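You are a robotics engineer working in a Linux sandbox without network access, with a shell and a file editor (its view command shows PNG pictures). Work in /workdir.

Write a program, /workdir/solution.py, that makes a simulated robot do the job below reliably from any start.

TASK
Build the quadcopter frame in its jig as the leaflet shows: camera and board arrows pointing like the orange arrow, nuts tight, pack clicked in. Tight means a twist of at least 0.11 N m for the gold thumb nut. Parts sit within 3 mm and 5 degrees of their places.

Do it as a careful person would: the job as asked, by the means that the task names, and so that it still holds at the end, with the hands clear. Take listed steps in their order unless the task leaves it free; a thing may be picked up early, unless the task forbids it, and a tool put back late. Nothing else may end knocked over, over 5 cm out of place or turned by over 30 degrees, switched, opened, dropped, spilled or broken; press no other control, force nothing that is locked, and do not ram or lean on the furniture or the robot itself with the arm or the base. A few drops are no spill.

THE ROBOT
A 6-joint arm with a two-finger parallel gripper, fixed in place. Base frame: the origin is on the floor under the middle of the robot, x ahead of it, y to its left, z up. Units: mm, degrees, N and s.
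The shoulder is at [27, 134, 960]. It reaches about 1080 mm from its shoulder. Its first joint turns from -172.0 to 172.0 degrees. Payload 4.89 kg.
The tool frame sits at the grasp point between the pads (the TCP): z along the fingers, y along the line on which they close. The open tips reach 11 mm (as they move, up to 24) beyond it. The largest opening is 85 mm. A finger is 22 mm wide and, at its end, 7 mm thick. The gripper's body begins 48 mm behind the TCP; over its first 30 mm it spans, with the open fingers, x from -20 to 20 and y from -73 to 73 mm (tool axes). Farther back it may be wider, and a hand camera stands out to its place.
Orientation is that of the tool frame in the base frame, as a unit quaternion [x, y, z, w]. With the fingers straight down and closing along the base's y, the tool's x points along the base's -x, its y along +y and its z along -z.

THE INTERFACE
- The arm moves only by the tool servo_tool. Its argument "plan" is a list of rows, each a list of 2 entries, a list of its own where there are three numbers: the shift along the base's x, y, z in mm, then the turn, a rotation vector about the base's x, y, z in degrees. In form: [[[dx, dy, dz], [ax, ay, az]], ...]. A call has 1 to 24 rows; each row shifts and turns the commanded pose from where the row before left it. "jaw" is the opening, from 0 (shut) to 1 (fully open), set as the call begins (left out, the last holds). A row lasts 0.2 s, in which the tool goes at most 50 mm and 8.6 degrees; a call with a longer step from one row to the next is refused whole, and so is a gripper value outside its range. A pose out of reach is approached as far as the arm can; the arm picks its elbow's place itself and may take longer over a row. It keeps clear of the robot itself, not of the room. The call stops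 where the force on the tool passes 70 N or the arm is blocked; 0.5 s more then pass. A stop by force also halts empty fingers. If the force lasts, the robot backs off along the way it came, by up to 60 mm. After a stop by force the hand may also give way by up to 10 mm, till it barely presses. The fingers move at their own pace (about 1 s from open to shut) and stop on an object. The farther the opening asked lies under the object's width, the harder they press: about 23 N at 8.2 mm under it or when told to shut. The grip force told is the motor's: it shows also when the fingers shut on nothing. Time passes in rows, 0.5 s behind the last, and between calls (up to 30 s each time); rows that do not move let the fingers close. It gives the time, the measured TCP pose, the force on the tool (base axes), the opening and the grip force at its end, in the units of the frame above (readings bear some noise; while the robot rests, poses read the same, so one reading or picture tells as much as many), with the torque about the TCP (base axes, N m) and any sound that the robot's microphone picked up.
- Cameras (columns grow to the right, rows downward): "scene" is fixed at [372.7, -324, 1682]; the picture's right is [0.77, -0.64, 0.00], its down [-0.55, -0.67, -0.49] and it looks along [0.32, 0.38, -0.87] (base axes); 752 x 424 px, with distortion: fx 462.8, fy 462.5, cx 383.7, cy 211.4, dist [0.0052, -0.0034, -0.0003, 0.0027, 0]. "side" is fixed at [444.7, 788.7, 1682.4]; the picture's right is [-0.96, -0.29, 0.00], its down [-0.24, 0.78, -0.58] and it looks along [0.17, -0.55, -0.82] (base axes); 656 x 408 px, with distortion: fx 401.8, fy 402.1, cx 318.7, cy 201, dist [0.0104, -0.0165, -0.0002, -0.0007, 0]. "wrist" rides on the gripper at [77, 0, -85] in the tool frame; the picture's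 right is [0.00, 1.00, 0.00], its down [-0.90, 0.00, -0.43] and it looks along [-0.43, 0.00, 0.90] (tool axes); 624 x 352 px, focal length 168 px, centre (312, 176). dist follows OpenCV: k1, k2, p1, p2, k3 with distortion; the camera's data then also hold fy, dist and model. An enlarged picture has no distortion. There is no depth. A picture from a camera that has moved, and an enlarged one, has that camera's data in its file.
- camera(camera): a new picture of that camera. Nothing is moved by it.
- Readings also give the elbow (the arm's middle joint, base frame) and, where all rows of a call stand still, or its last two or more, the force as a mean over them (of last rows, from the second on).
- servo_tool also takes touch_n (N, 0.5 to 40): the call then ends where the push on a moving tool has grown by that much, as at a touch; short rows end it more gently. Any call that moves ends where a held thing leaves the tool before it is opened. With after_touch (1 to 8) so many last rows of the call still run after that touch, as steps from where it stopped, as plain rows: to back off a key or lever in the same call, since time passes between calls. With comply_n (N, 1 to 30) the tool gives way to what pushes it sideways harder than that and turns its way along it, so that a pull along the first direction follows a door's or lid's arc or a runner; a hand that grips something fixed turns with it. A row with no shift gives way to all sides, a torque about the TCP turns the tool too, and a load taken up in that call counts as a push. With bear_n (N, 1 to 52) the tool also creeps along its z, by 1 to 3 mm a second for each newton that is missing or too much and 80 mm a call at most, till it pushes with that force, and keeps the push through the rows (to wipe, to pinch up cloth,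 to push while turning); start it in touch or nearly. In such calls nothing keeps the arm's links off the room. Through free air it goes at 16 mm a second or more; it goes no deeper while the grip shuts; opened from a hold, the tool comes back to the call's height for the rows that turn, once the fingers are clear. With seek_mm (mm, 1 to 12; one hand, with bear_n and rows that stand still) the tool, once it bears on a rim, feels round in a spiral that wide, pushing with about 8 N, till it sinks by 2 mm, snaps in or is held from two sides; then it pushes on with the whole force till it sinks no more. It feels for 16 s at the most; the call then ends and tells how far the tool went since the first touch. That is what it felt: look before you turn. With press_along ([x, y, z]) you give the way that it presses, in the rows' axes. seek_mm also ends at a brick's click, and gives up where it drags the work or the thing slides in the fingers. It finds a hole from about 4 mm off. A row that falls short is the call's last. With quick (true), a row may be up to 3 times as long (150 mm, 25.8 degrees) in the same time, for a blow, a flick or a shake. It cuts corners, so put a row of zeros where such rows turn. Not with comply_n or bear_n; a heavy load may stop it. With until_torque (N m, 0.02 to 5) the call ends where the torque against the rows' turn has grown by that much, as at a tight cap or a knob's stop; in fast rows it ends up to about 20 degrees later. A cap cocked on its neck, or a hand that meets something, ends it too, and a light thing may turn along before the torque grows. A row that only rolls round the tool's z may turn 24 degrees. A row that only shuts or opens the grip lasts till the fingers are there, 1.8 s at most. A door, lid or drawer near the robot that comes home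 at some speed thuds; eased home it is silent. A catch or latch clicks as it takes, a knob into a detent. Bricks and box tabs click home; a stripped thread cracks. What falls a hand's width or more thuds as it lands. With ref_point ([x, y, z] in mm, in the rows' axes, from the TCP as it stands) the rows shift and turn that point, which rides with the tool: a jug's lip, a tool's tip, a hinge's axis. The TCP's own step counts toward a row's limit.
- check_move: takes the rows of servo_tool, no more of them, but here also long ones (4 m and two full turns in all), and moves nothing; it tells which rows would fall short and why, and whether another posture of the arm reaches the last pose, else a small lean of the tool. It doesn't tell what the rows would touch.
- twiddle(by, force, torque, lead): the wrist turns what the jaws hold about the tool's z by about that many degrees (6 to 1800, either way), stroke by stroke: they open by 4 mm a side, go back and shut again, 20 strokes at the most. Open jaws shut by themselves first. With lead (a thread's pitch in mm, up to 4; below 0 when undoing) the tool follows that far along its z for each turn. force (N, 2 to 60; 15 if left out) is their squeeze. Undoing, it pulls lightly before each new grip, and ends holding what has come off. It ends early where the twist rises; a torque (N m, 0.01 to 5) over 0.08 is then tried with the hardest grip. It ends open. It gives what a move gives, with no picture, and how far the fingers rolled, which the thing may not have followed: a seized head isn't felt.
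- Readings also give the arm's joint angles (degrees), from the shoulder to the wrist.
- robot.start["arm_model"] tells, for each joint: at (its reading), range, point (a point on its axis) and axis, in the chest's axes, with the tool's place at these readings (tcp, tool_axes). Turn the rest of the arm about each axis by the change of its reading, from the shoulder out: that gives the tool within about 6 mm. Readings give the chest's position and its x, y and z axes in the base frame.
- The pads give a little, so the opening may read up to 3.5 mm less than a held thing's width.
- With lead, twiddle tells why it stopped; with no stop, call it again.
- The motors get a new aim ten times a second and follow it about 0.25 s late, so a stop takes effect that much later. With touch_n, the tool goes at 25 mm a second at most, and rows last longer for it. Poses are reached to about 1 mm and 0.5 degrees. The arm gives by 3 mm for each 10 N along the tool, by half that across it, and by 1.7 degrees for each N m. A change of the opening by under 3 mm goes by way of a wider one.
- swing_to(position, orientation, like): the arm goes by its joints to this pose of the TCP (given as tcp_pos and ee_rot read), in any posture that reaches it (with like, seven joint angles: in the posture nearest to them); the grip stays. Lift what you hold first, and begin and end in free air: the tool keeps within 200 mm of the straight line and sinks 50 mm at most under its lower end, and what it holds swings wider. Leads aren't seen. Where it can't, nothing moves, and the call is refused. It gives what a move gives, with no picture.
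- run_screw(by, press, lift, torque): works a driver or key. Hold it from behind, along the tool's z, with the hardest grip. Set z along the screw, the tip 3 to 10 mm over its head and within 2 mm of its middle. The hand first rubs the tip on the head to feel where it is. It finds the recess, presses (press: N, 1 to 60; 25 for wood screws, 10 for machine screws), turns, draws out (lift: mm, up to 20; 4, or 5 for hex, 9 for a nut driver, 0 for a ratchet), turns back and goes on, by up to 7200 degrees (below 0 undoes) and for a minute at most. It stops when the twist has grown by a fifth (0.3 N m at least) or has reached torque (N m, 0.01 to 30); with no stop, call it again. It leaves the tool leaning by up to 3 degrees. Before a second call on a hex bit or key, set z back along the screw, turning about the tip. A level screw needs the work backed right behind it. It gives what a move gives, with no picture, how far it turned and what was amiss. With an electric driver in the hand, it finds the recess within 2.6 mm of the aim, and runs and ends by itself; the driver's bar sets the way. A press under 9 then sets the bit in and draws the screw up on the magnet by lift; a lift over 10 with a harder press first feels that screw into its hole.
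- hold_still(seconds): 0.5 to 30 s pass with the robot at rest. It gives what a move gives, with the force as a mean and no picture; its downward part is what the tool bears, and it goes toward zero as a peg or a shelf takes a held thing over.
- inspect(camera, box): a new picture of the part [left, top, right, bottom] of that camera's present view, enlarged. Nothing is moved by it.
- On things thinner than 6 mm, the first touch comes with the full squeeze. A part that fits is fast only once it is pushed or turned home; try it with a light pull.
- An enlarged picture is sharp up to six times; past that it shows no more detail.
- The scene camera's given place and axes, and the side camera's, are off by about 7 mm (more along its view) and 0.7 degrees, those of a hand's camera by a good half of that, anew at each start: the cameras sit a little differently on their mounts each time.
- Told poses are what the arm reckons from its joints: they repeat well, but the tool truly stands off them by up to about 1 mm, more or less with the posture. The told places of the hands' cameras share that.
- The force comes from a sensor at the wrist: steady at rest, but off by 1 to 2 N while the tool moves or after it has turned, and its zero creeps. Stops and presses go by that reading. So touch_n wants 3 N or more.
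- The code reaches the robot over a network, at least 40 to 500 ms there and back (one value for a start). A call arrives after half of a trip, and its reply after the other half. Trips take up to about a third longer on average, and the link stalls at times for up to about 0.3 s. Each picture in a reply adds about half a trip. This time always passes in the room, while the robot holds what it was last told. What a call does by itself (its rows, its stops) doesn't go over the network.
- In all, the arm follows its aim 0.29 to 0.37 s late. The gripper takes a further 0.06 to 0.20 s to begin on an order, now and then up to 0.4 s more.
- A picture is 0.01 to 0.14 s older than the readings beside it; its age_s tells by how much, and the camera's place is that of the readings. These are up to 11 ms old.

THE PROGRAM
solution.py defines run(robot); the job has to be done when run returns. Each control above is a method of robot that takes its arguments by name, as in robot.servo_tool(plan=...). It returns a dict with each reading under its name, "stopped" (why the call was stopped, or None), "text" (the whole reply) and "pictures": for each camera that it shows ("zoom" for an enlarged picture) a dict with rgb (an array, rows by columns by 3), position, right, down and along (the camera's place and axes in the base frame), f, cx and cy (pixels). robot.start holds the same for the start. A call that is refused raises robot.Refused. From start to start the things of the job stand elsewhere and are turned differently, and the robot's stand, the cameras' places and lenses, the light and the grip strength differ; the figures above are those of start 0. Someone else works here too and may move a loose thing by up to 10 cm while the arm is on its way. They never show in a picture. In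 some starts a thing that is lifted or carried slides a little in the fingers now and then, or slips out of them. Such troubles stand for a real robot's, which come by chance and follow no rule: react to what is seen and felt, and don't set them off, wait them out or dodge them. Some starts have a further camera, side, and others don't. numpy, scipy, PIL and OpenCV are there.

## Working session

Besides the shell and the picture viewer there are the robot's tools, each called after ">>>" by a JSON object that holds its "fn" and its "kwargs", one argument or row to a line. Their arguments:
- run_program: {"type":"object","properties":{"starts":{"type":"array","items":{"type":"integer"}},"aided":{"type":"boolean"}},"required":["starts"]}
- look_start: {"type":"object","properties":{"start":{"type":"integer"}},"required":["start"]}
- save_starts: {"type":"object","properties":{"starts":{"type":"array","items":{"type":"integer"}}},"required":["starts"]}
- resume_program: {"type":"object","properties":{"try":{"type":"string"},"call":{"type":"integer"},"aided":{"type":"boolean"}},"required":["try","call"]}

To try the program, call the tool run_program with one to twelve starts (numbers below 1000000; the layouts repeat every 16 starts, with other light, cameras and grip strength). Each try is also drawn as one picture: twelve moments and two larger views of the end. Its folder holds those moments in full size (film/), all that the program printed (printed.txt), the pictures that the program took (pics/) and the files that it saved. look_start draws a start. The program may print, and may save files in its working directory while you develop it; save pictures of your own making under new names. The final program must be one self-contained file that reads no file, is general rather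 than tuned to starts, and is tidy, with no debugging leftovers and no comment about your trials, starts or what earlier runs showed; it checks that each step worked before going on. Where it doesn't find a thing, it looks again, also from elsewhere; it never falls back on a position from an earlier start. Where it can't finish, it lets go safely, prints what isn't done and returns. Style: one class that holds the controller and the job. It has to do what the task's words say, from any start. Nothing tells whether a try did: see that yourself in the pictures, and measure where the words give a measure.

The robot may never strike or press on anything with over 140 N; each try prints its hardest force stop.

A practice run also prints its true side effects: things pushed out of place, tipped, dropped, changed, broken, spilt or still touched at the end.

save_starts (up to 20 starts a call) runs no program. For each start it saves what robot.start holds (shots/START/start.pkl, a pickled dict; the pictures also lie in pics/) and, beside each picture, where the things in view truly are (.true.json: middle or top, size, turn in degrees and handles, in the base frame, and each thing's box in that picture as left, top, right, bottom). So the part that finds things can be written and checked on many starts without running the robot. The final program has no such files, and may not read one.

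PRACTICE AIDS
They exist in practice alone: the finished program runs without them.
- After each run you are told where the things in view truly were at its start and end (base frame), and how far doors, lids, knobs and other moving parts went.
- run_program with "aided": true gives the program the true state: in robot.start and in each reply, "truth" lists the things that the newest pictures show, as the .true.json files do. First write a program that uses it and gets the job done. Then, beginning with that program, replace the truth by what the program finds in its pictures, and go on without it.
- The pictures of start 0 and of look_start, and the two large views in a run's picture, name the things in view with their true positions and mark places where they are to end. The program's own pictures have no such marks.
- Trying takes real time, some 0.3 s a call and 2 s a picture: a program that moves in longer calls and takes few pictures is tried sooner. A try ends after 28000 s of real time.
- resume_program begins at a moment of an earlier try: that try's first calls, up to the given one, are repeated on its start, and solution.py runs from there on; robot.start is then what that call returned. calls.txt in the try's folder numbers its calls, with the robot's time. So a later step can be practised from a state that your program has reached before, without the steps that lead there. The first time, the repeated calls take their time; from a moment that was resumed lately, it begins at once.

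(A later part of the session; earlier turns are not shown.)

View /workdir/runs/003_start0/pics/001_zoom.png

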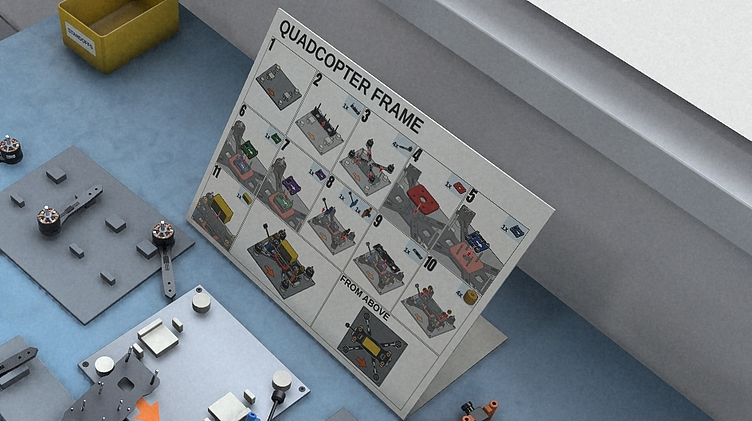

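View /workdir/runs/003_start0/pics/003_zoom.png

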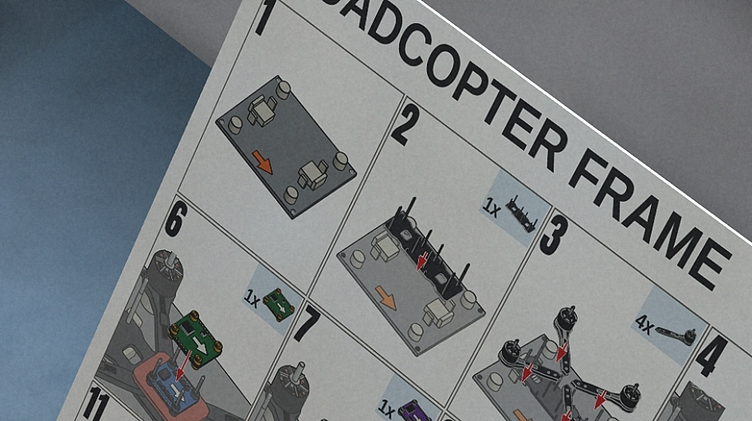

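View /workdir/runs/003_start0/pics/009_zoom.png

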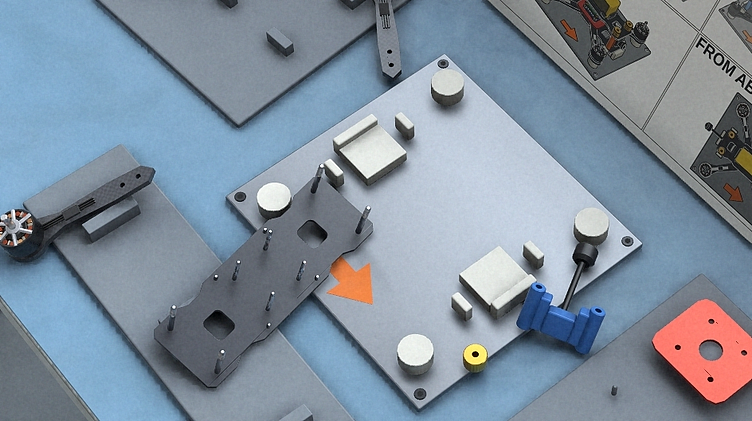

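View /workdir/runs/003_start0/pics/010_zoom.png

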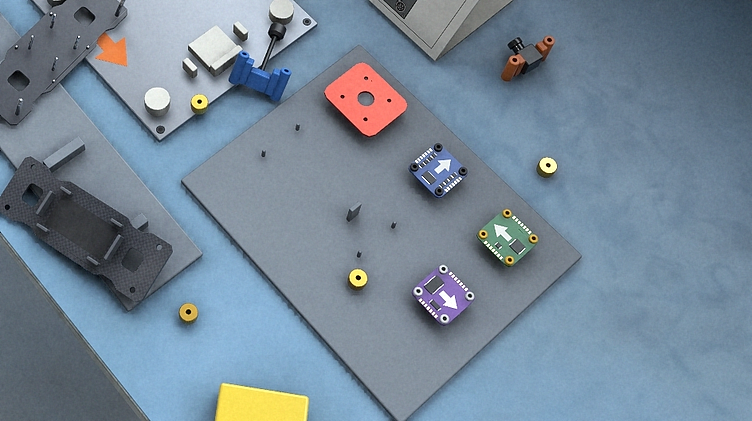

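View /workdir/runs/003_start0/film.png

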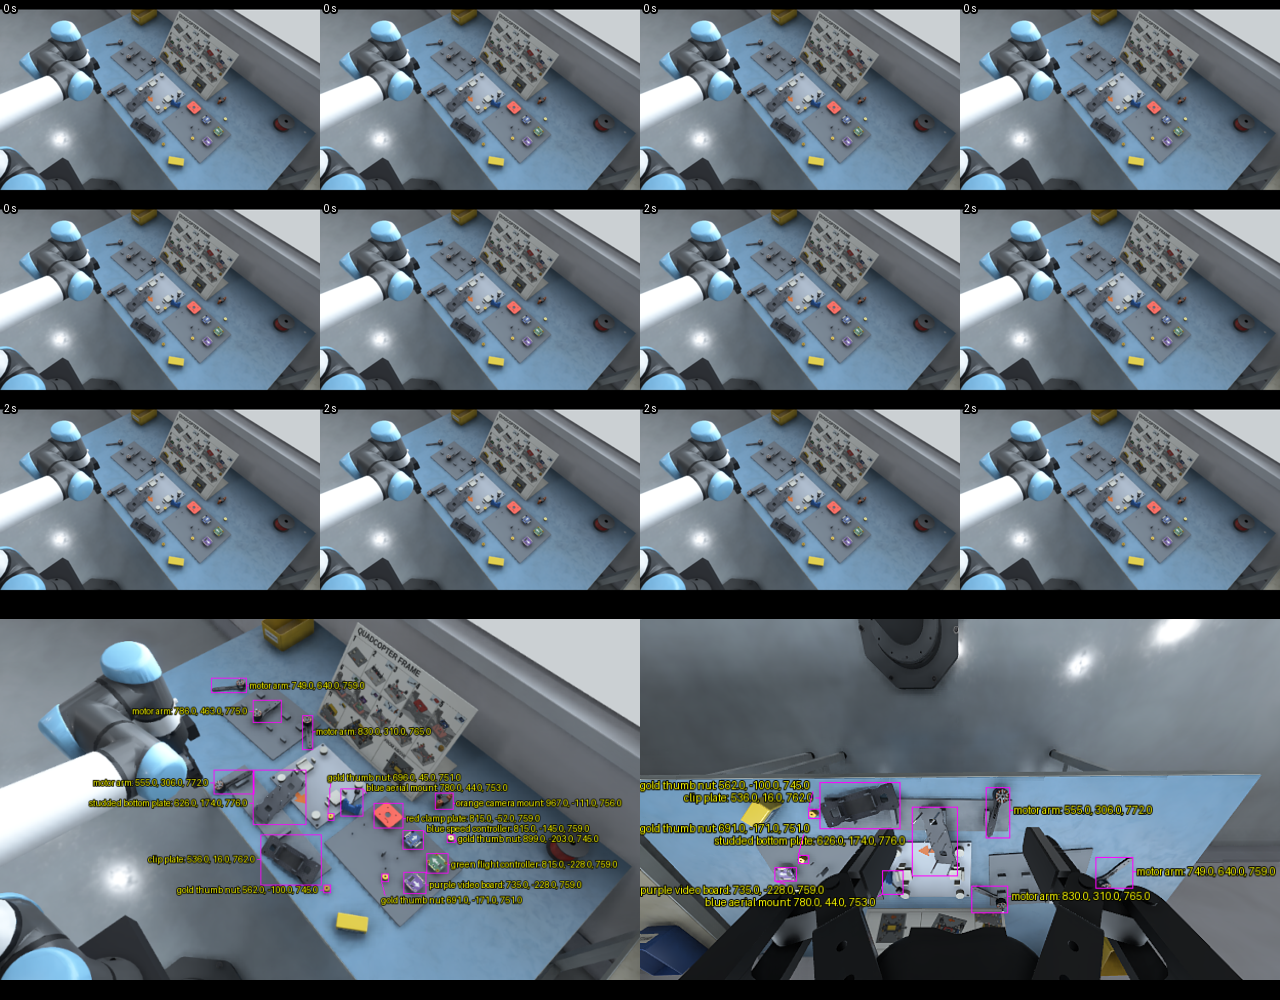

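```bash
cd /workdir; cat > /tmp/a.py <<'E'
import pickle,json,numpy as np,cv2,glob
ims=[]
for s in range(16):
    d=pickle.load(open(f'shots/{s}/start.pkl','rb'))
    p=d['pictures']
    print('START',s,d['tcp_pos'],d['ee_rot'],d['chest position'],d['chest axes'][0],{c:(p[c]['rgb'].shape,p[c]['f'],p[c]['position'].tolist()) for c in p})
    th={}
    for f in glob.glob(f'shots/{s}/pics/*.true.json'):
        for t in json.load(open(f))['things']:
            th[(t['name'],tuple(t['centre']))]=t
    for k,t in sorted(th.items()):
        print('   ',t['name'],t['centre'],t['yaw'],t['tilt'],t['foot_top_z'], t['size'] if s==0 or 'pack' in t['name'] else '')
    im=p['scene']['rgb']
    ims.append(cv2.resize(im,(752,424)))
for k in range(4):
    g=np.vstack([np.hstack(ims[4*k:4*k+2]),np.hstack(ims[4*k+2:4*k+4])])
    cv2.imwrite(f'/tmp/g{k}.png',g[:,:,::-1])
E
python3 /tmp/a.py
```

```text
START 0 [444.4, 231.9, 1001.7] [0.0, 1.0, 0.0, 0.0] [0.1, -0.0, 960.2] [1.0, 0.0, 0.0] {'scene': ((424, 752, 3), 462.8, [372.7, -324.0, 1682.0]), 'wrist': ((352, 624, 3), 168.2, [367.0, 232.0, 1086.4]), 'side': ((408, 656, 3), 401.8, [444.7, 788.7, 1682.4])}
    blue aerial mount [780.0, 44.0, 753.0] -146.0 31 [712.0, 795.0] [66.0, 51.0, 50.0]
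    blue speed controller [815.0, -145.0, 759.0] 0.0 0 [755.0, 763.0] [40.0, 40.0, 8.0]
    clip plate [536.0, 16.0, 762.0] -75.0 18 [740.0, 784.0] [164.0, 56.0, 14.0]
    gold thumb nut [562.0, -100.0, 745.0] -161.0 0 [740.0, 751.0] [16.0, 16.0, 11.0]
    gold thumb nut [691.0, -171.0, 751.0] 156.0 0 [746.0, 757.0] [16.0, 16.0, 11.0]
    gold thumb nut [696.0, 45.0, 751.0] -105.0 0 [746.0, 757.0] [16.0, 16.0, 11.0]
    gold thumb nut [899.0, -203.0, 745.0] -71.0 0 [740.0, 751.0] [16.0, 16.0, 11.0]
    green flight controller [815.0, -228.0, 759.0] 90.0 0 [755.0, 763.0] [40.0, 40.0, 8.0]
    motor arm [555.0, 306.0, 772.0] 167.0 13 [740.0, 804.0] [116.0, 32.0, 39.0]
    motor arm [749.0, 640.0, 759.0] -31.0 0 [740.0, 779.0] [116.0, 32.0, 39.0]
    motor arm [786.0, 463.0, 775.0] -171.0 0 [756.0, 795.0] [116.0, 32.0, 39.0]
    motor arm [830.0, 310.0, 765.0] 57.0 0 [746.0, 785.0] [116.0, 32.0, 39.0]
    orange camera mount [967.0, -111.0, 756.0] 82.0 0 [740.0, 773.0] [31.0, 51.0, 33.0]
    purple video board [735.0, -228.0, 759.0] -90.0 0 [755.0, 763.0] [40.0, 40.0, 8.0]
    red clamp plate [815.0, -52.0, 759.0] -90.0 0 [758.0, 761.0] [64.0, 54.0, 3.0]
    studded bottom plate [626.0, 174.0, 776.0] 11.0 16 [746.0, 806.0] [164.0, 56.0, 46.0]
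START 1 [608.7, 138.6, 1028.9] [0.001, 1.0, 0.0, 0.0] [-0.1, 0.1, 960.2] [1.0, -0.0004, 0.0] {'scene': ((424, 752, 3), 442.4, [297.4, -727.2, 1426.7]), 'wrist': ((352, 624, 3), 168.2, [531.4, 138.2, 1113.7]), 'side': ((408, 656, 3), 561.0, [-15.7, -1286.0, 1816.6])}
    blue aerial mount [946.0, -265.0, 749.0] 154.0 33 [710.0, 788.0] 
    blue speed controller [815.0, -295.0, 759.0] 0.0 0 [755.0, 763.0] 
    clip plate [560.0, -168.0, 765.0] -98.0 0 [758.0, 772.0] 
    gold thumb nut [557.0, -371.0, 745.0] -83.0 0 [740.0, 751.0] 
    gold thumb nut [637.0, -305.0, 751.0] -46.0 0 [746.0, 757.0] 
    gold thumb nut [860.0, -102.0, 745.0] 37.0 0 [740.0, 751.0] 
    gold thumb nut [869.0, -24.0, 745.0] 65.0 0 [740.0, 751.0] 
    green flight controller [815.0, -378.0, 759.0] 90.0 0 [755.0, 763.0] 
    motor arm [561.0, 171.0, 768.0] -50.0 29 [739.0, 796.0] 
    motor arm [711.0, 3.0, 765.0] -59.0 0 [746.0, 785.0] 
    motor arm [745.0, 466.0, 759.0] 18.0 0 [740.0, 779.0] 
    motor arm [874.0, 319.0, 763.0] 121.0 6 [739.0, 787.0] 
    orange camera mount [662.0, -126.0, 756.0] -97.0 0 [740.0, 773.0] 
    purple video board [735.0, -378.0, 759.0] -90.0 0 [755.0, 763.0] 
    red clamp plate [815.0, -202.0, 759.0] -90.0 0 [758.0, 761.0] 
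    studded bottom plate [718.0, 249.0, 779.0] -164.0 0 [756.0, 802.0] 
START 2 [498.2, 202.4, 1051.7] [-0.001, 1.0, 0.0, 0.0] [-0.0, -0.1, 960.1] [1.0, 0.0, 0.0] {'scene': ((424, 752, 3), 427.4, [516.0, -740.4, 1469.9]), 'wrist': ((352, 624, 3), 168.2, [421.1, 202.7, 1136.3]), 'side': ((408, 656, 3), 561.0, [-85.1, -1155.8, 1906.1])}
    blue aerial mount [908.0, -276.0, 749.0] -37.0 33 [710.0, 788.0] 
    blue speed controller [815.0, -245.0, 759.0] 0.0 0 [755.0, 763.0] 
    clip plate [578.0, -167.0, 764.0] -96.0 12 [740.0, 788.0] 
    gold thumb nut [525.0, -410.0, 745.0] 43.0 0 [740.0, 751.0] 
    gold thumb nut [709.0, 56.0, 751.0] -55.0 0 [746.0, 757.0] 
    gold thumb nut [721.0, -76.0, 745.0] -138.0 0 [740.0, 751.0] 
    gold thumb nut [736.0, -424.0, 745.0] 95.0 0 [740.0, 751.0] 
    green flight controller [815.0, -328.0, 759.0] 90.0 0 [755.0, 763.0] 
    motor arm [709.0, 452.0, 779.0] -23.0 15 [745.0, 813.0] 
    motor arm [780.0, 194.0, 772.0] -73.0 6 [746.0, 798.0] 
    motor arm [787.0, 45.0, 765.0] 75.0 0 [746.0, 785.0] 
    motor arm [858.0, 349.0, 765.0] 146.0 0 [746.0, 785.0] 
    orange camera mount [686.0, -229.0, 762.0] 165.0 0 [746.0, 779.0] 
    purple video board [735.0, -328.0, 759.0] -90.0 0 [755.0, 763.0] 
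    red clamp plate [815.0, -152.0, 759.0] -90.0 0 [758.0, 761.0] 
    studded bottom plate [567.0, 252.0, 767.0] -94.0 3 [740.0, 793.0] 
START 3 [513.3, 225.4, 1009.0] [0.0, 1.0, 0.0, 0.001] [0.2, -0.0, 959.9] [1.0, 0.0, 0.0] {'scene': ((424, 752, 3), 387.7, [575.0, -663.3, 1552.8]), 'wrist': ((352, 624, 3), 168.2, [436.3, 224.9, 1093.7]), 'side': ((408, 656, 3), 561.0, [-30.3, -1042.3, 2020.6])}
    blue aerial mount [1044.0, -310.0, 749.0] -124.0 33 [710.0, 788.0] 
    blue speed controller [865.0, -195.0, 759.0] 0.0 0 [755.0, 763.0] 
    clip plate [633.0, -24.0, 760.0] 90.0 28 [740.0, 779.0] 
    gold thumb nut [729.0, -384.0, 745.0] 94.0 0 [740.0, 751.0] 
    gold thumb nut [764.0, 200.0, 751.0] -82.0 0 [746.0, 757.0] 
    gold thumb nut [819.0, 6.0, 751.0] -109.0 0 [746.0, 757.0] 
    gold thumb nut [965.0, -231.0, 745.0] -131.0 0 [740.0, 751.0] 
    green flight controller [865.0, -278.0, 759.0] 90.0 0 [755.0, 763.0] 
    motor arm [755.0, 250.0, 751.0] -176.0 93 [729.0, 774.0] 
    motor arm [774.0, 518.0, 765.0] -2.0 0 [746.0, 785.0] 
    motor arm [786.0, 101.0, 769.0] -118.0 23 [742.0, 795.0] 
    motor arm [870.0, 588.0, 759.0] -157.0 0 [740.0, 779.0] 
    orange camera mount [903.0, 85.0, 756.0] -162.0 0 [740.0, 773.0] 
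    purple video board [785.0, -278.0, 759.0] -90.0 0 [755.0, 763.0] 
    red clamp plate [865.0, -102.0, 759.0] -90.0 0 [758.0, 761.0] 
    studded bottom plate [592.0, 218.0, 781.0] -105.0 0 [758.0, 804.0] 
START 4 [475.2, 386.6, 1003.0] [0.0, 1.0, 0.0, 0.0] [0.1, 0.0, 959.9] [1.0, -0.0004, 0.0] {'scene': ((424, 752, 3), 424.3, [368.5, -419.6, 1772.2]), 'wrist': ((352, 624, 3), 168.2, [397.8, 386.4, 1087.4]), 'side': ((408, 656, 3), 419.9, [582.0, 874.2, 1608.1])}
    blue aerial mount [650.0, -405.0, 749.0] 81.0 33 [710.0, 788.0] 
    blue speed controller [915.0, -195.0, 759.0] 0.0 0 [755.0, 763.0] 
    clip plate [698.0, 52.0, 760.0] -10.0 5 [746.0, 775.0] 
    gold thumb nut [651.0, -116.0, 745.0] -73.0 0 [740.0, 751.0] 
    gold thumb nut [688.0, -132.0, 745.0] -10.0 0 [740.0, 751.0] 
    gold thumb nut [792.0, 115.0, 751.0] -114.0 0 [746.0, 757.0] 
    gold thumb nut [869.0, -342.0, 747.0] 6.0 90 [737.0, 758.0] 
    green flight controller [915.0, -278.0, 759.0] 90.0 0 [755.0, 763.0] 
    motor arm [747.0, 352.0, 764.0] -87.0 14 [740.0, 788.0] 
    motor arm [860.0, 435.0, 769.0] -171.0 22 [742.0, 795.0] 
    motor arm [876.0, 115.0, 771.0] -36.0 6 [746.0, 796.0] 
    motor arm [907.0, 603.0, 759.0] 171.0 0 [740.0, 779.0] 
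    orange camera mount [660.0, -228.0, 756.0] 155.0 0 [740.0, 773.0] 
    purple video board [835.0, -278.0, 759.0] -90.0 0 [755.0, 763.0] 
    red clamp plate [915.0, -102.0, 759.0] -90.0 0 [758.0, 761.0] 
    studded bottom plate [664.0, 260.0, 781.0] -92.0 0 [758.0, 804.0] 
START 5 [362.9, 427.9, 1044.6] [0.0, 1.0, 0.0, 0.0] [0.1, -0.1, 959.8] [1.0, -0.0004, 0.0] {'scene': ((424, 752, 3), 573.3, [412.5, -833.9, 1714.9]), 'wrist': ((352, 624, 3), 168.2, [286.4, 427.8, 1129.2]), 'side': ((408, 656, 3), 461.7, [361.3, 734.9, 1673.4])}
    blue aerial mount [600.0, -163.0, 749.0] 44.0 33 [710.0, 788.0] 
    blue speed controller [865.0, -145.0, 759.0] 0.0 0 [755.0, 763.0] 
    clip plate [687.0, 106.0, 763.0] 9.0 11 [746.0, 779.0] 
    gold thumb nut [696.0, 234.0, 751.0] -24.0 0 [746.0, 757.0] 
    gold thumb nut [707.0, 12.0, 745.0] 38.0 0 [740.0, 751.0] 
    gold thumb nut [721.0, -237.0, 751.0] -91.0 0 [746.0, 757.0] 
    gold thumb nut [761.0, -52.0, 751.0] 41.0 0 [746.0, 757.0] 
    green flight controller [865.0, -228.0, 759.0] 90.0 0 [755.0, 763.0] 
    motor arm [646.0, 450.0, 763.0] 35.0 3 [740.0, 786.0] 
    motor arm [696.0, 565.0, 765.0] 41.0 0 [746.0, 785.0] 
    motor arm [867.0, 432.0, 775.0] 174.0 0 [756.0, 795.0] 
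    motor arm [869.0, 599.0, 766.0] 155.0 11 [739.0, 793.0] 
    orange camera mount [804.0, 263.0, 756.0] -87.0 0 [740.0, 773.0] 
    purple video board [785.0, -228.0, 759.0] -90.0 0 [755.0, 763.0] 
    red clamp plate [865.0, -52.0, 759.0] -90.0 0 [758.0, 761.0] 
    studded bottom plate [617.0, 264.0, 778.0] -36.0 20 [745.0, 811.0] 
START 6 [451.1, -45.2, 1026.7] [0.002, 1.0, 0.0, 0.0] [0.1, -0.1, 959.9] [1.0, 0.0, 0.0] {'scene': ((424, 752, 3), 527.0, [153.2, 806.7, 1582.5]), 'wrist': ((352, 624, 3), 168.2, [374.2, -45.5, 1111.5]), 'side': ((408, 656, 3), 365.6, [575.8, -557.7, 1582.2])}
    blue aerial mount [682.0, -25.0, 755.0] -86.0 33 [716.0, 794.0] 
    blue speed controller [815.0, -95.0, 759.0] 0.0 0 [755.0, 763.0] 
    clip plate [568.0, 67.0, 762.0] 83.0 10 [740.0, 784.0] 
    gold thumb nut [592.0, -192.0, 745.0] 165.0 0 [740.0, 751.0] 
    gold thumb nut [826.0, 318.0, 747.0] 2.0 90 [737.0, 758.0] 
    gold thumb nut [899.0, -174.0, 745.0] -1.0 0 [740.0, 751.0] 
    gold thumb nut [994.0, -109.0, 745.0] -152.0 0 [740.0, 751.0] 
    green flight controller [815.0, -178.0, 759.0] 90.0 0 [755.0, 763.0] 
    motor arm [585.0, 526.0, 763.0] 29.0 4 [740.0, 786.0] 
    motor arm [601.0, 409.0, 765.0] 115.0 0 [746.0, 785.0] 
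    motor arm [714.0, 707.0, 759.0] 36.0 0 [740.0, 779.0] 
    motor arm [835.0, 580.0, 765.0] 152.0 0 [746.0, 785.0] 
    orange camera mount [542.0, -142.0, 756.0] -23.0 0 [740.0, 773.0] 
    purple video board [735.0, -178.0, 759.0] -90.0 0 [755.0, 763.0] 
    red clamp plate [815.0, -2.0, 759.0] -90.0 0 [758.0, 761.0] 
    studded bottom plate [760.0, 206.0, 769.0] -6.0 0 [746.0, 792.0] 
START 7 [585.8, 78.8, 989.8] [0.001, 1.0, -0.001, 0.0] [0.1, -0.0, 959.9] [1.0, -0.0004, 0.0] {'scene': ((424, 752, 3), 535.0, [89.8, 610.0, 1466.7]), 'wrist': ((352, 624, 3), 168.2, [509.4, 78.4, 1074.7]), 'side': ((408, 656, 3), 477.2, [322.0, -726.4, 1387.8])}
    blue aerial mount [664.0, 46.0, 762.0] 79.0 19 [728.0, 797.0] 
    blue speed controller [815.0, -195.0, 759.0] 0.0 0 [755.0, 763.0] 
    clip plate [547.0, -215.0, 747.0] 67.0 0 [740.0, 754.0] 
    gold thumb nut [679.0, 135.0, 751.0] -111.0 0 [746.0, 757.0] 
    gold thumb nut [796.0, -43.0, 748.0] 162.0 28 [739.0, 758.0] 
    gold thumb nut [868.0, -27.0, 745.0] 107.0 0 [740.0, 751.0] 
    gold thumb nut [870.0, 60.0, 745.0] -152.0 0 [740.0, 751.0] 
    green flight controller [815.0, -278.0, 759.0] 90.0 0 [755.0, 763.0] 
    motor arm [598.0, 466.0, 762.0] -64.0 19 [737.0, 788.0] 
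    motor arm [749.0, 439.0, 765.0] -91.0 0 [746.0, 785.0] 
    motor arm [812.0, 74.0, 765.0] 73.0 0 [746.0, 785.0] 
    motor arm [878.0, 218.0, 751.0] -82.0 93 [729.0, 774.0] 
    orange camera mount [709.0, -405.0, 756.0] -109.0 0 [740.0, 773.0] 
    purple video board [735.0, -278.0, 759.0] -90.0 0 [755.0, 763.0] 
    red clamp plate [815.0, -102.0, 759.0] -90.0 0 [758.0, 761.0] 
    studded bottom plate [602.0, 186.0, 778.0] -166.0 24 [746.0, 811.0] 
START 8 [377.3, -306.1, 1049.0] [0.0, 1.0, 0.0, 0.0] [-0.0, -0.0, 960.2] [1.0, 0.0, 0.0] {'scene': ((424, 752, 3), 468.6, [270.3, 535.7, 1638.1]), 'wrist': ((352, 624, 3), 168.2, [299.8, -306.5, 1133.7]), 'side': ((408, 656, 3), 441.9, [327.2, -605.3, 1638.0])}
    blue aerial mount [786.0, -200.0, 755.0] 167.0 33 [716.0, 794.0] 
    blue speed controller [865.0, -245.0, 759.0] 0.0 0 [755.0, 763.0] 
    clip plate [608.0, -184.0, 759.0] 70.0 8 [740.0, 779.0] 
    gold thumb nut [712.0, -122.0, 751.0] -131.0 0 [746.0, 757.0] 
    gold thumb nut [719.0, -71.0, 747.0] -6.0 90 [737.0, 758.0] 
    gold thumb nut [838.0, 33.0, 751.0] 112.0 0 [746.0, 757.0] 
    gold thumb nut [1004.0, -201.0, 745.0] 163.0 0 [740.0, 751.0] 
    green flight controller [865.0, -328.0, 759.0] 90.0 0 [755.0, 763.0] 
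    motor arm [767.0, 57.0, 765.0] -64.0 0 [746.0, 785.0] 
    motor arm [771.0, 230.0, 766.0] -163.0 19 [739.0, 793.0] 
    motor arm [799.0, 350.0, 775.0] 50.0 0 [756.0, 795.0] 
    motor arm [918.0, 377.0, 763.0] 63.0 4 [740.0, 787.0] 
    orange camera mount [836.0, -439.0, 756.0] 42.0 0 [740.0, 773.0] 
    purple video board [785.0, -328.0, 759.0] -90.0 0 [755.0, 763.0] 
    red clamp plate [865.0, -152.0, 759.0] -90.0 0 [758.0, 761.0] 
    studded bottom plate [591.0, 204.0, 775.0] -90.0 9 [740.0, 810.0] 
START 9 [499.1, -217.7, 982.6] [-0.001, 1.0, -0.001, 0.001] [0.1, -0.0, 960.0] [1.0, -0.0004, 0.0] {'scene': ((424, 752, 3), 553.5, [149.1, 695.5, 1504.3]), 'wrist': ((352, 624, 3), 168.2, [422.0, -218.2, 1067.1]), 'side': ((408, 656, 3), 378.1, [608.6, -753.6, 1503.6])}
    blue aerial mount [776.0, 11.0, 753.0] -120.0 31 [712.0, 795.0] 
    blue speed controller [815.0, -195.0, 759.0] 0.0 0 [755.0, 763.0] 
    clip plate [510.0, -180.0, 750.0] -80.0 2 [740.0, 760.0] 
    gold thumb nut [554.0, -196.0, 745.0] 102.0 0 [740.0, 751.0] 
    gold thumb nut [637.0, -1.0, 748.0] -10.0 27 [739.0, 758.0] 
    gold thumb nut [754.0, -117.0, 751.0] 73.0 0 [746.0, 757.0] 
    gold thumb nut [872.0, -315.0, 747.0] 99.0 90 [737.0, 758.0] 
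    green flight controller [815.0, -278.0, 759.0] 90.0 0 [755.0, 763.0] 
    motor arm [605.0, 374.0, 762.0] -75.0 14 [738.0, 786.0] 
    motor arm [772.0, 430.0, 778.0] 13.0 14 [745.0, 811.0] 
    motor arm [781.0, 539.0, 766.0] -142.0 26 [735.0, 796.0] 
    motor arm [792.0, 127.0, 765.0] -10.0 0 [746.0, 785.0] 
    orange camera mount [711.0, 221.0, 756.0] -76.0 0 [740.0, 773.0] 
    purple video board [735.0, -278.0, 759.0] -90.0 0 [755.0, 763.0] 
    red clamp plate [815.0, -102.0, 759.0] -90.0 0 [758.0, 761.0] 
    studded bottom plate [629.0, 77.0, 777.0] -46.0 6 [746.0, 808.0] 
START 10 [615.1, 34.2, 1069.6] [0.0, 1.0, 0.0, 0.0] [-0.0, 0.1, 960.0] [1.0, 0.0, 0.0] {'scene': ((424, 752, 3), 573.3, [333.8, 954.8, 1922.4]), 'wrist': ((352, 624, 3), 168.2, [538.0, 34.4, 1154.1]), 'side': ((408, 656, 3), 460.3, [299.8, -526.8, 1677.4])}
    blue aerial mount [727.0, -409.0, 749.0] -169.0 33 [710.0, 788.0] 
    blue speed controller [821.0, -168.0, 759.0] 6.0 0 [755.0, 763.0] 
    clip plate [531.0, -86.0, 760.0] 81.0 9 [740.0, 780.0] 
    gold thumb nut [697.0, 34.0, 751.0] 77.0 0 [746.0, 757.0] 
    gold thumb nut [813.0, -376.0, 745.0] -80.0 0 [740.0, 751.0] 
    gold thumb nut [869.0, 45.0, 745.0] -87.0 0 [740.0, 751.0] 
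    green flight controller [830.0, -251.0, 759.0] 96.0 0 [755.0, 763.0] 
    motor arm [754.0, 569.0, 759.0] 0.0 0 [740.0, 779.0] 
    motor arm [761.0, 472.0, 772.0] -84.0 26 [745.0, 798.0] 
    motor arm [776.0, 106.0, 771.0] -60.0 6 [746.0, 796.0] 
    motor arm [784.0, 248.0, 751.0] -173.0 93 [729.0, 774.0] 
    orange camera mount [557.0, -307.0, 756.0] -93.0 0 [740.0, 773.0] 
    purple video board [750.0, -260.0, 759.0] -84.0 0 [755.0, 763.0] 
    red clamp plate [810.0, -76.0, 759.0] -84.0 0 [758.0, 761.0] 
    studded bottom plate [642.0, 127.0, 778.0] -102.0 6 [746.0, 810.0] 
    yellow clip-in pack [623.0, -178.0, 759.0] 50.0 7 [740.0, 778.0] [72.0, 34.0, 30.0]
START 11 [520.5, -142.2, 995.5] [0.0, 1.0, 0.0, 0.0] [0.0, -0.1, 960.0] [1.0, 0.0, 0.0] {'scene': ((424, 752, 3), 573.3, [273.3, 714.1, 1401.8]), 'wrist': ((352, 624, 3), 168.2, [443.8, -141.8, 1080.2]), 'side': ((408, 656, 3), 473.6, [536.0, -869.1, 1401.3])}
    blue aerial mount [840.0, -467.0, 750.0] 137.0 36 [707.0, 793.0] 
    blue speed controller [915.0, -299.0, 759.0] 0.0 0 [755.0, 763.0] 
    clip plate [790.0, 23.0, 765.0] -55.0 1 [756.0, 774.0] 
    gold thumb nut [656.0, -261.0, 745.0] -112.0 0 [740.0, 751.0] 
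    gold thumb nut [749.0, -367.0, 751.0] -33.0 0 [746.0, 757.0] 
    gold thumb nut [792.0, -133.0, 745.0] 78.0 0 [740.0, 751.0] 
    gold thumb nut [993.0, 34.0, 745.0] 49.0 0 [740.0, 751.0] 
    green flight controller [915.0, -382.0, 759.0] 90.0 0 [755.0, 763.0] 
    motor arm [759.0, 254.0, 770.0] -176.0 9 [742.0, 798.0] 
    motor arm [814.0, 377.0, 774.0] -45.0 9 [745.0, 803.0] 
    motor arm [909.0, 406.0, 766.0] 106.0 7 [740.0, 792.0] 
    motor arm [919.0, 200.0, 765.0] 125.0 0 [746.0, 785.0] 
    orange camera mount [855.0, -270.0, 762.0] 174.0 0 [746.0, 779.0] 
    purple video board [835.0, -382.0, 759.0] -90.0 0 [755.0, 763.0] 
    red clamp plate [915.0, -206.0, 759.0] -90.0 0 [758.0, 761.0] 
    studded bottom plate [656.0, 178.0, 769.0] -4.0 0 [746.0, 792.0] 
START 12 [596.0, -200.9, 1068.1] [0.0, 1.0, 0.0, 0.0] [0.1, 0.2, 960.2] [1.0, -0.0004, 0.0] {'scene': ((424, 752, 3), 545.2, [214.3, 819.0, 1390.0]), 'wrist': ((352, 624, 3), 168.2, [518.5, -200.7, 1152.8]), 'side': ((408, 656, 3), 561.0, [-66.3, 1281.1, 1936.3])}
    blue aerial mount [647.0, -293.0, 752.0] -34.0 38 [712.0, 792.0] 
    blue speed controller [815.0, -195.0, 759.0] 0.0 0 [755.0, 763.0] 
    clip plate [547.0, 76.0, 765.0] 77.0 0 [758.0, 772.0] 
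    gold thumb nut [639.0, 134.0, 749.0] -153.0 35 [738.0, 759.0] 
    gold thumb nut [682.0, -398.0, 745.0] -61.0 0 [740.0, 751.0] 
    gold thumb nut [725.0, -37.0, 745.0] -54.0 0 [740.0, 751.0] 
    gold thumb nut [780.0, 105.0, 751.0] -162.0 0 [746.0, 757.0] 
    green flight controller [815.0, -278.0, 759.0] 90.0 0 [755.0, 763.0] 
    motor arm [548.0, 380.0, 759.0] -34.0 0 [740.0, 779.0] 
    motor arm [731.0, 409.0, 777.0] 129.0 13 [745.0, 809.0] 
    motor arm [740.0, 242.0, 751.0] 179.0 93 [729.0, 774.0] 
    motor arm [768.0, 541.0, 775.0] -164.0 0 [756.0, 795.0] 
    orange camera mount [536.0, -185.0, 756.0] -101.0 0 [740.0, 773.0] 
    purple video board [735.0, -278.0, 759.0] -90.0 0 [755.0, 763.0] 
    red clamp plate [815.0, -102.0, 759.0] -90.0 0 [758.0, 761.0] 
    studded bottom plate [657.0, 61.0, 778.0] -115.0 23 [746.0, 810.0] 
START 13 [493.3, -86.6, 1013.3] [0.0, 1.0, 0.0, 0.0] [-0.0, -0.0, 960.2] [1.0, 0.0, 0.0] {'scene': ((424, 752, 3), 491.5, [430.8, -840.8, 1381.8]), 'wrist': ((352, 624, 3), 168.2, [415.7, -86.8, 1097.9]), 'side': ((408, 656, 3), 561.0, [326.1, 728.3, 1382.1])}
    blue aerial mount [753.0, -451.0, 750.0] 52.0 36 [707.0, 793.0] 
    blue speed controller [855.0, -285.0, 759.0] 0.0 0 [755.0, 763.0] 
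    clip plate [568.0, -233.0, 757.0] -93.0 7 [740.0, 774.0] 
    gold thumb nut [621.0, -418.0, 745.0] -104.0 0 [740.0, 751.0] 
    gold thumb nut [750.0, 107.0, 751.0] 104.0 0 [746.0, 757.0] 
    gold thumb nut [925.0, 28.0, 745.0] -87.0 0 [740.0, 751.0] 
    gold thumb nut [963.0, -416.0, 745.0] 133.0 0 [740.0, 751.0] 
    green flight controller [856.0, -368.0, 759.0] 90.0 0 [755.0, 763.0] 
    motor arm [737.0, -7.0, 765.0] -111.0 0 [746.0, 785.0] 
    motor arm [776.0, 297.0, 775.0] 80.0 0 [756.0, 795.0] 
    motor arm [849.0, 397.0, 775.0] 162.0 0 [756.0, 795.0] 
    motor arm [884.0, -4.0, 765.0] -108.0 0 [746.0, 785.0] 
    orange camera mount [739.0, -268.0, 762.0] -156.0 0 [746.0, 779.0] 
    purple video board [776.0, -368.0, 759.0] -90.0 0 [755.0, 763.0] 
    red clamp plate [855.0, -192.0, 759.0] -90.0 0 [758.0, 761.0] 
    studded bottom plate [588.0, 212.0, 773.0] 104.0 7 [740.0, 806.0] 
START 14 [609.4, -84.4, 1070.3] [0.0, 1.0, 0.0, 0.0] [0.1, -0.0, 960.1] [1.0, 0.0, 0.0] {'scene': ((424, 752, 3), 559.6, [297.4, 607.9, 1638.2]), 'wrist': ((352, 624, 3), 168.2, [532.3, -84.9, 1155.1]), 'side': ((408, 656, 3), 420.7, [257.6, -629.7, 1637.8])}
    blue aerial mount [998.0, -276.0, 749.0] -152.0 33 [710.0, 788.0] 
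    blue speed controller [815.0, -345.0, 759.0] 0.0 0 [755.0, 763.0] 
    clip plate [561.0, -237.0, 757.0] -92.0 7 [740.0, 774.0] 
    gold thumb nut [551.0, -397.0, 745.0] 30.0 0 [740.0, 751.0] 
    gold thumb nut [584.0, -502.0, 745.0] 92.0 0 [740.0, 751.0] 
    gold thumb nut [859.0, -330.0, 751.0] 47.0 0 [746.0, 757.0] 
    gold thumb nut [878.0, -98.0, 745.0] -68.0 0 [740.0, 751.0] 
    green flight controller [815.0, -428.0, 759.0] 90.0 0 [755.0, 763.0] 
    motor arm [559.0, 250.0, 759.0] -108.0 0 [740.0, 779.0] 
    motor arm [687.0, 243.0, 765.0] -134.0 0 [746.0, 785.0] 
    motor arm [765.0, 122.0, 762.0] 4.0 14 [738.0, 786.0] 
    motor arm [823.0, 459.0, 759.0] -131.0 0 [740.0, 779.0] 
    orange camera mount [871.0, 20.0, 756.0] 178.0 0 [740.0, 773.0] 
    purple video board [735.0, -428.0, 759.0] -90.0 0 [755.0, 763.0] 
    red clamp plate [815.0, -252.0, 759.0] -90.0 0 [758.0, 761.0] 
    studded bottom plate [632.0, -56.0, 777.0] -160.0 6 [746.0, 808.0] 
START 15 [557.2, -63.0, 994.8] [0.001, 1.0, 0.0, 0.0] [0.1, -0.1, 959.9] [1.0, 0.0, 0.0] {'scene': ((424, 752, 3), 573.3, [319.9, 600.5, 1625.7]), 'wrist': ((352, 624, 3), 168.2, [480.7, -62.4, 1079.5]), 'side': ((408, 656, 3), 419.1, [596.1, -620.1, 1634.0])}
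    blue aerial mount [787.0, -187.0, 755.0] -123.0 33 [716.0, 794.0] 
    blue speed controller [915.0, -245.0, 759.0] 0.0 0 [755.0, 763.0] 
    clip plate [706.0, -50.0, 763.0] -178.0 19 [746.0, 779.0] 
    gold thumb nut [741.0, -378.0, 751.0] 0.0 0 [746.0, 757.0] 
    gold thumb nut [941.0, 94.0, 751.0] 44.0 0 [746.0, 757.0] 
    gold thumb nut [971.0, -228.0, 747.0] 90.0 90 [737.0, 758.0] 
    gold thumb nut [1019.0, -314.0, 745.0] 93.0 0 [740.0, 751.0] 
    green flight controller [915.0, -328.0, 759.0] 90.0 0 [755.0, 763.0] 
    motor arm [728.0, 382.0, 759.0] -90.0 0 [740.0, 779.0] 
    motor arm [737.0, 176.0, 764.0] 92.0 18 [740.0, 788.0] 
    motor arm [841.0, 252.0, 770.0] 122.0 7 [744.0, 797.0] 
    motor arm [933.0, 436.0, 768.0] -35.0 10 [739.0, 797.0] 
    orange camera mount [797.0, 144.0, 761.0] -180.0 5 [742.0, 779.0] 
    purple video board [835.0, -328.0, 759.0] -90.0 0 [755.0, 763.0] 
    red clamp plate [915.0, -152.0, 759.0] -90.0 0 [758.0, 761.0] 
    studded bottom plate [643.0, 123.0, 781.0] -89.0 0 [758.0, 804.0] 
```

View /tmp/g0.png

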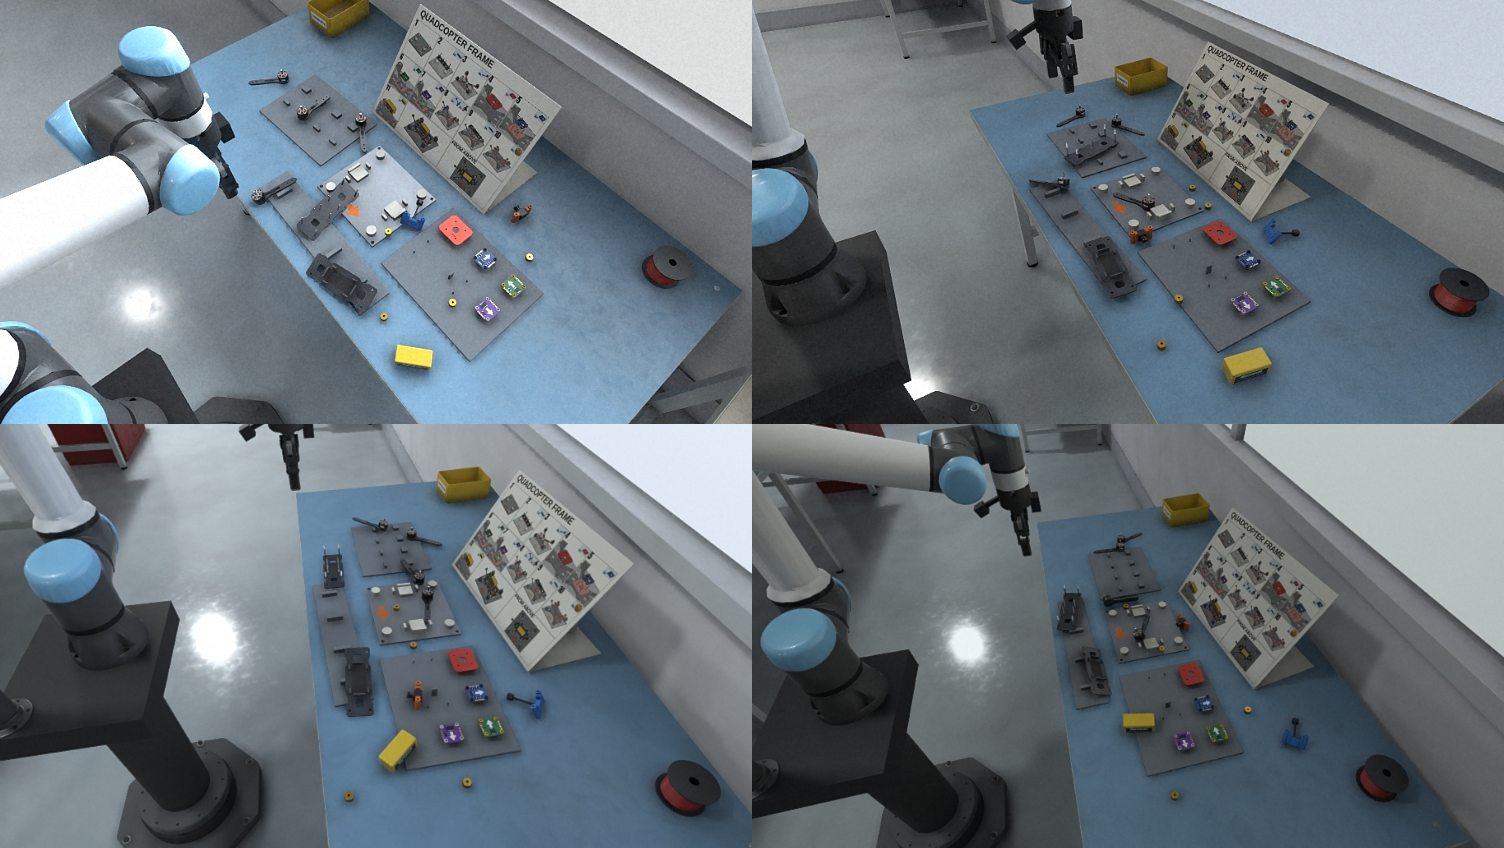

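View /tmp/g1.png

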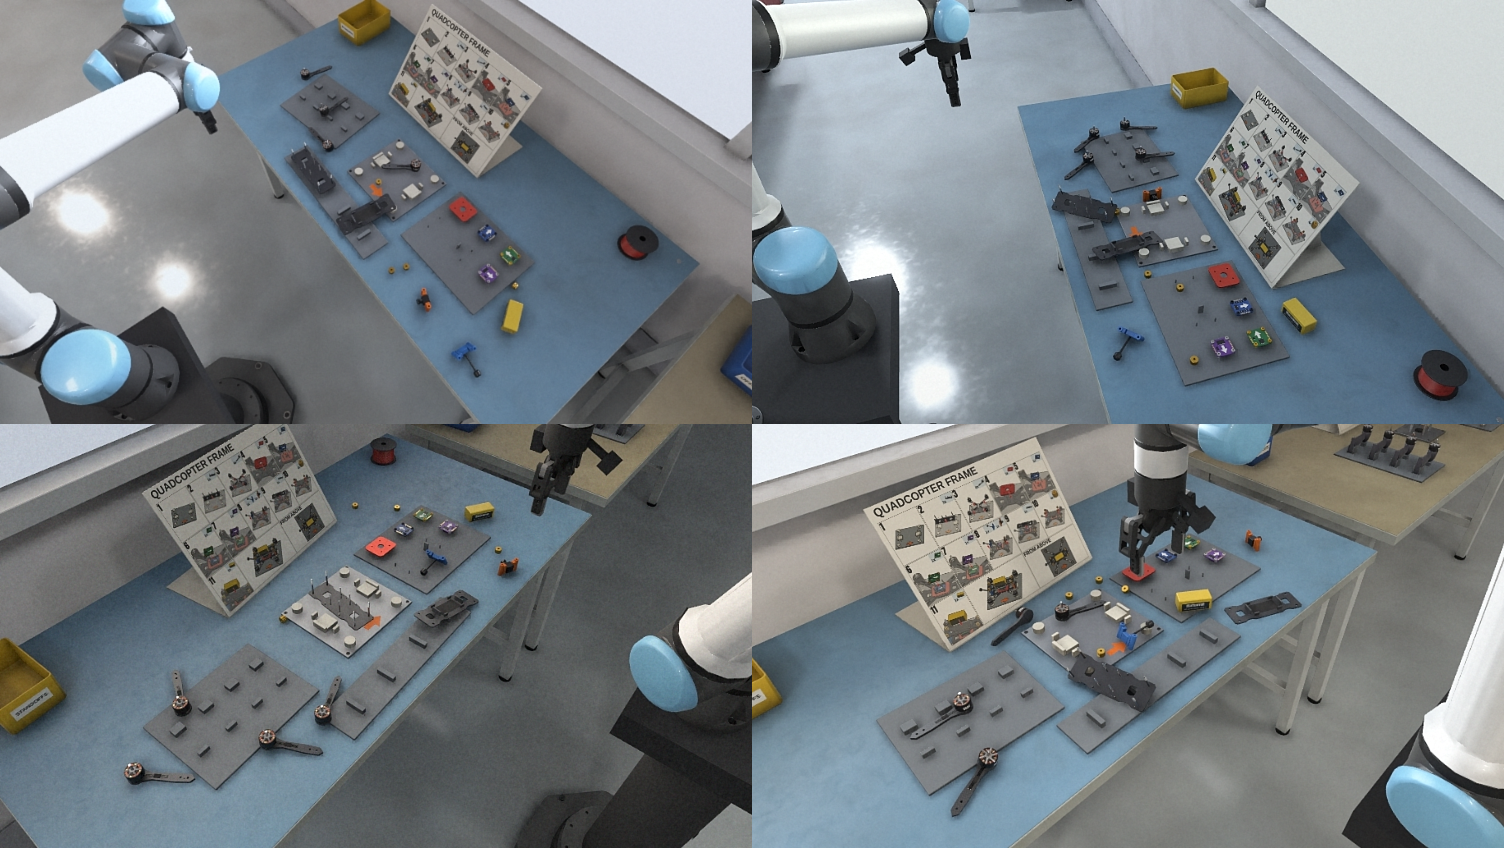

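View /tmp/g2.png

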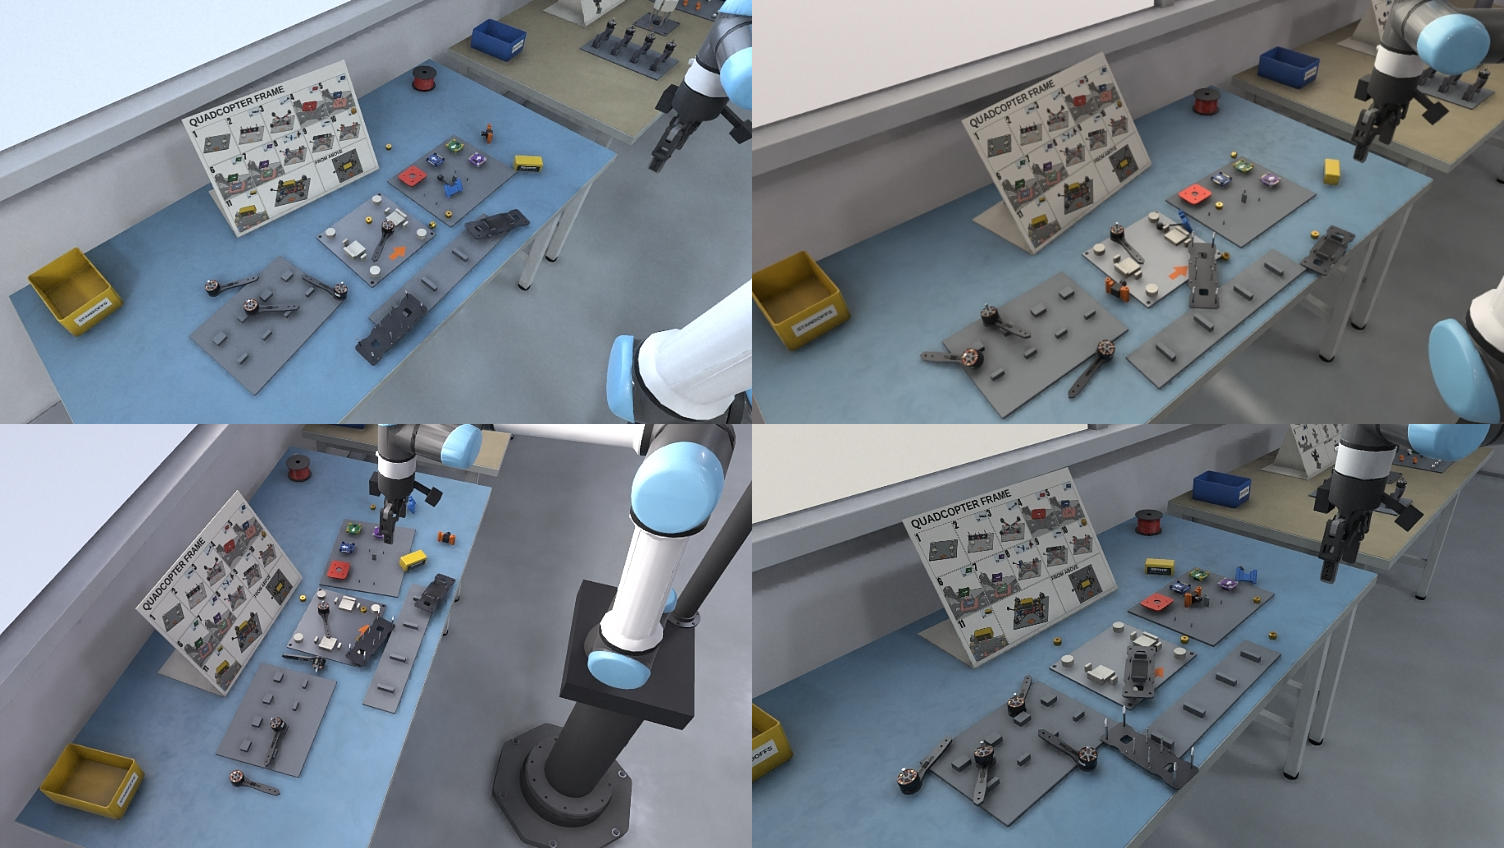

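View /tmp/g3.png

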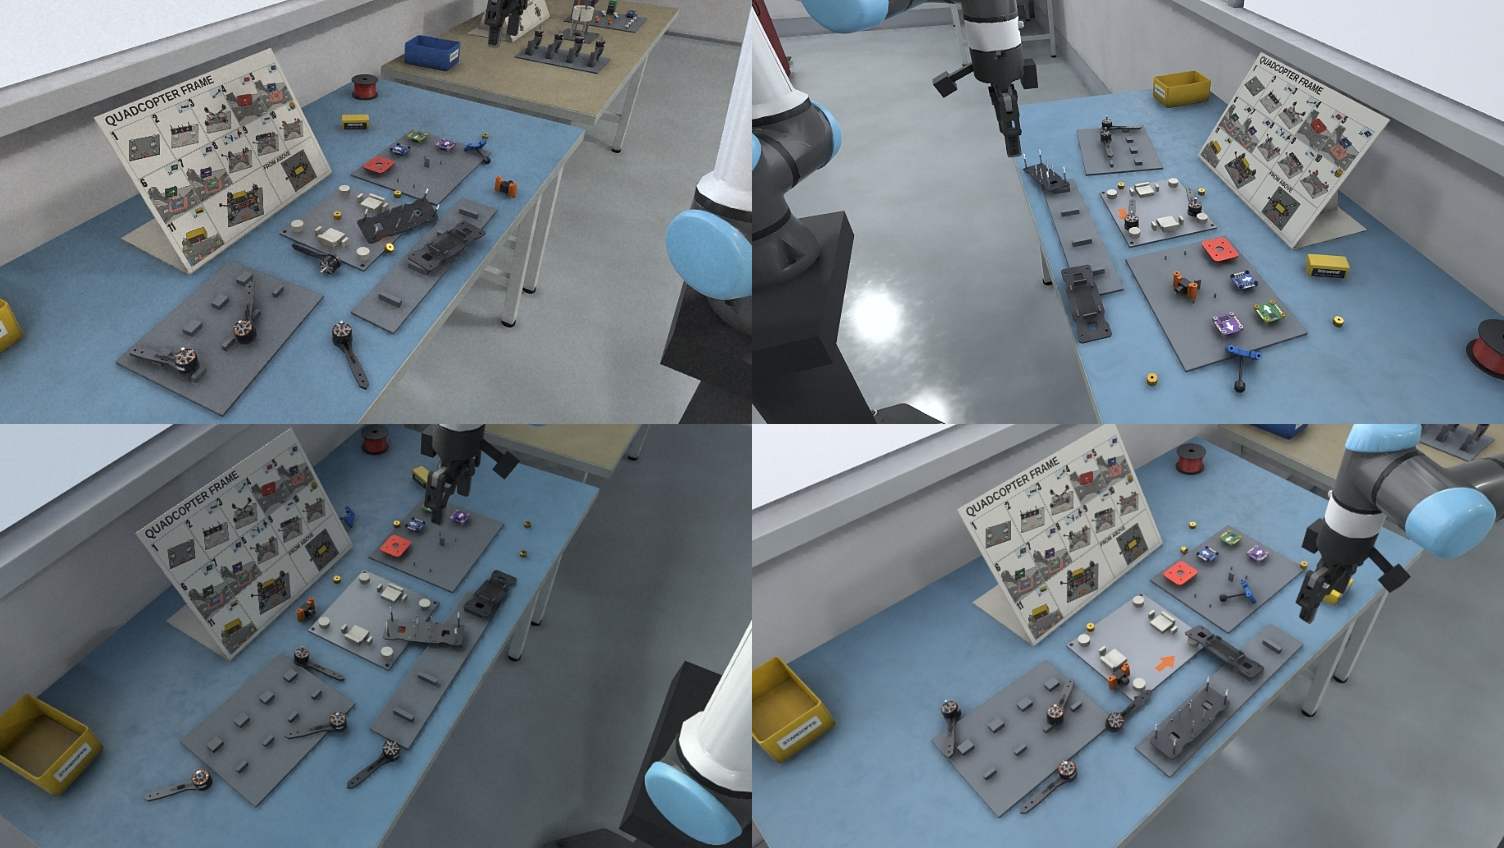

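```bash
cd /workdir; cat > solution.py <<'E'
import numpy as np
from scipy.spatial.transform import Rotation as Ro
def run(robot):
    st=robot.start
    print(st.get('truth'))
    def go(p,R):
        nonlocal st
        p0=np.array(st['tcp_pos']);R0=Ro.from_quat(st['ee_rot'])
        d=np.array(p)-p0; w=(R*R0.inv()).as_rotvec(degrees=True)
        n=int(max(np.linalg.norm(d)/45,np.linalg.norm(w)/8,1)+1)
        st=robot.servo_tool(plan=[[list(d/n),list(w/n)]]*n)
        print(st['text'], list(st['pictures']))
    # camera sits on the -x side looking forward
    R=Ro.from_quat([0,1,0,0])
    R=Ro.from_rotvec([0,-35,0],degrees=True)*R
    go([790,150,930],R)
    robot.camera(camera='wrist')
    for b in ([200,40,420,220],):
        r=robot.inspect(camera="wrist",box=b)
        print(r['text'], r['pictures']['zoom']['rgb'].shape)
E
```

```text
(no output)
```

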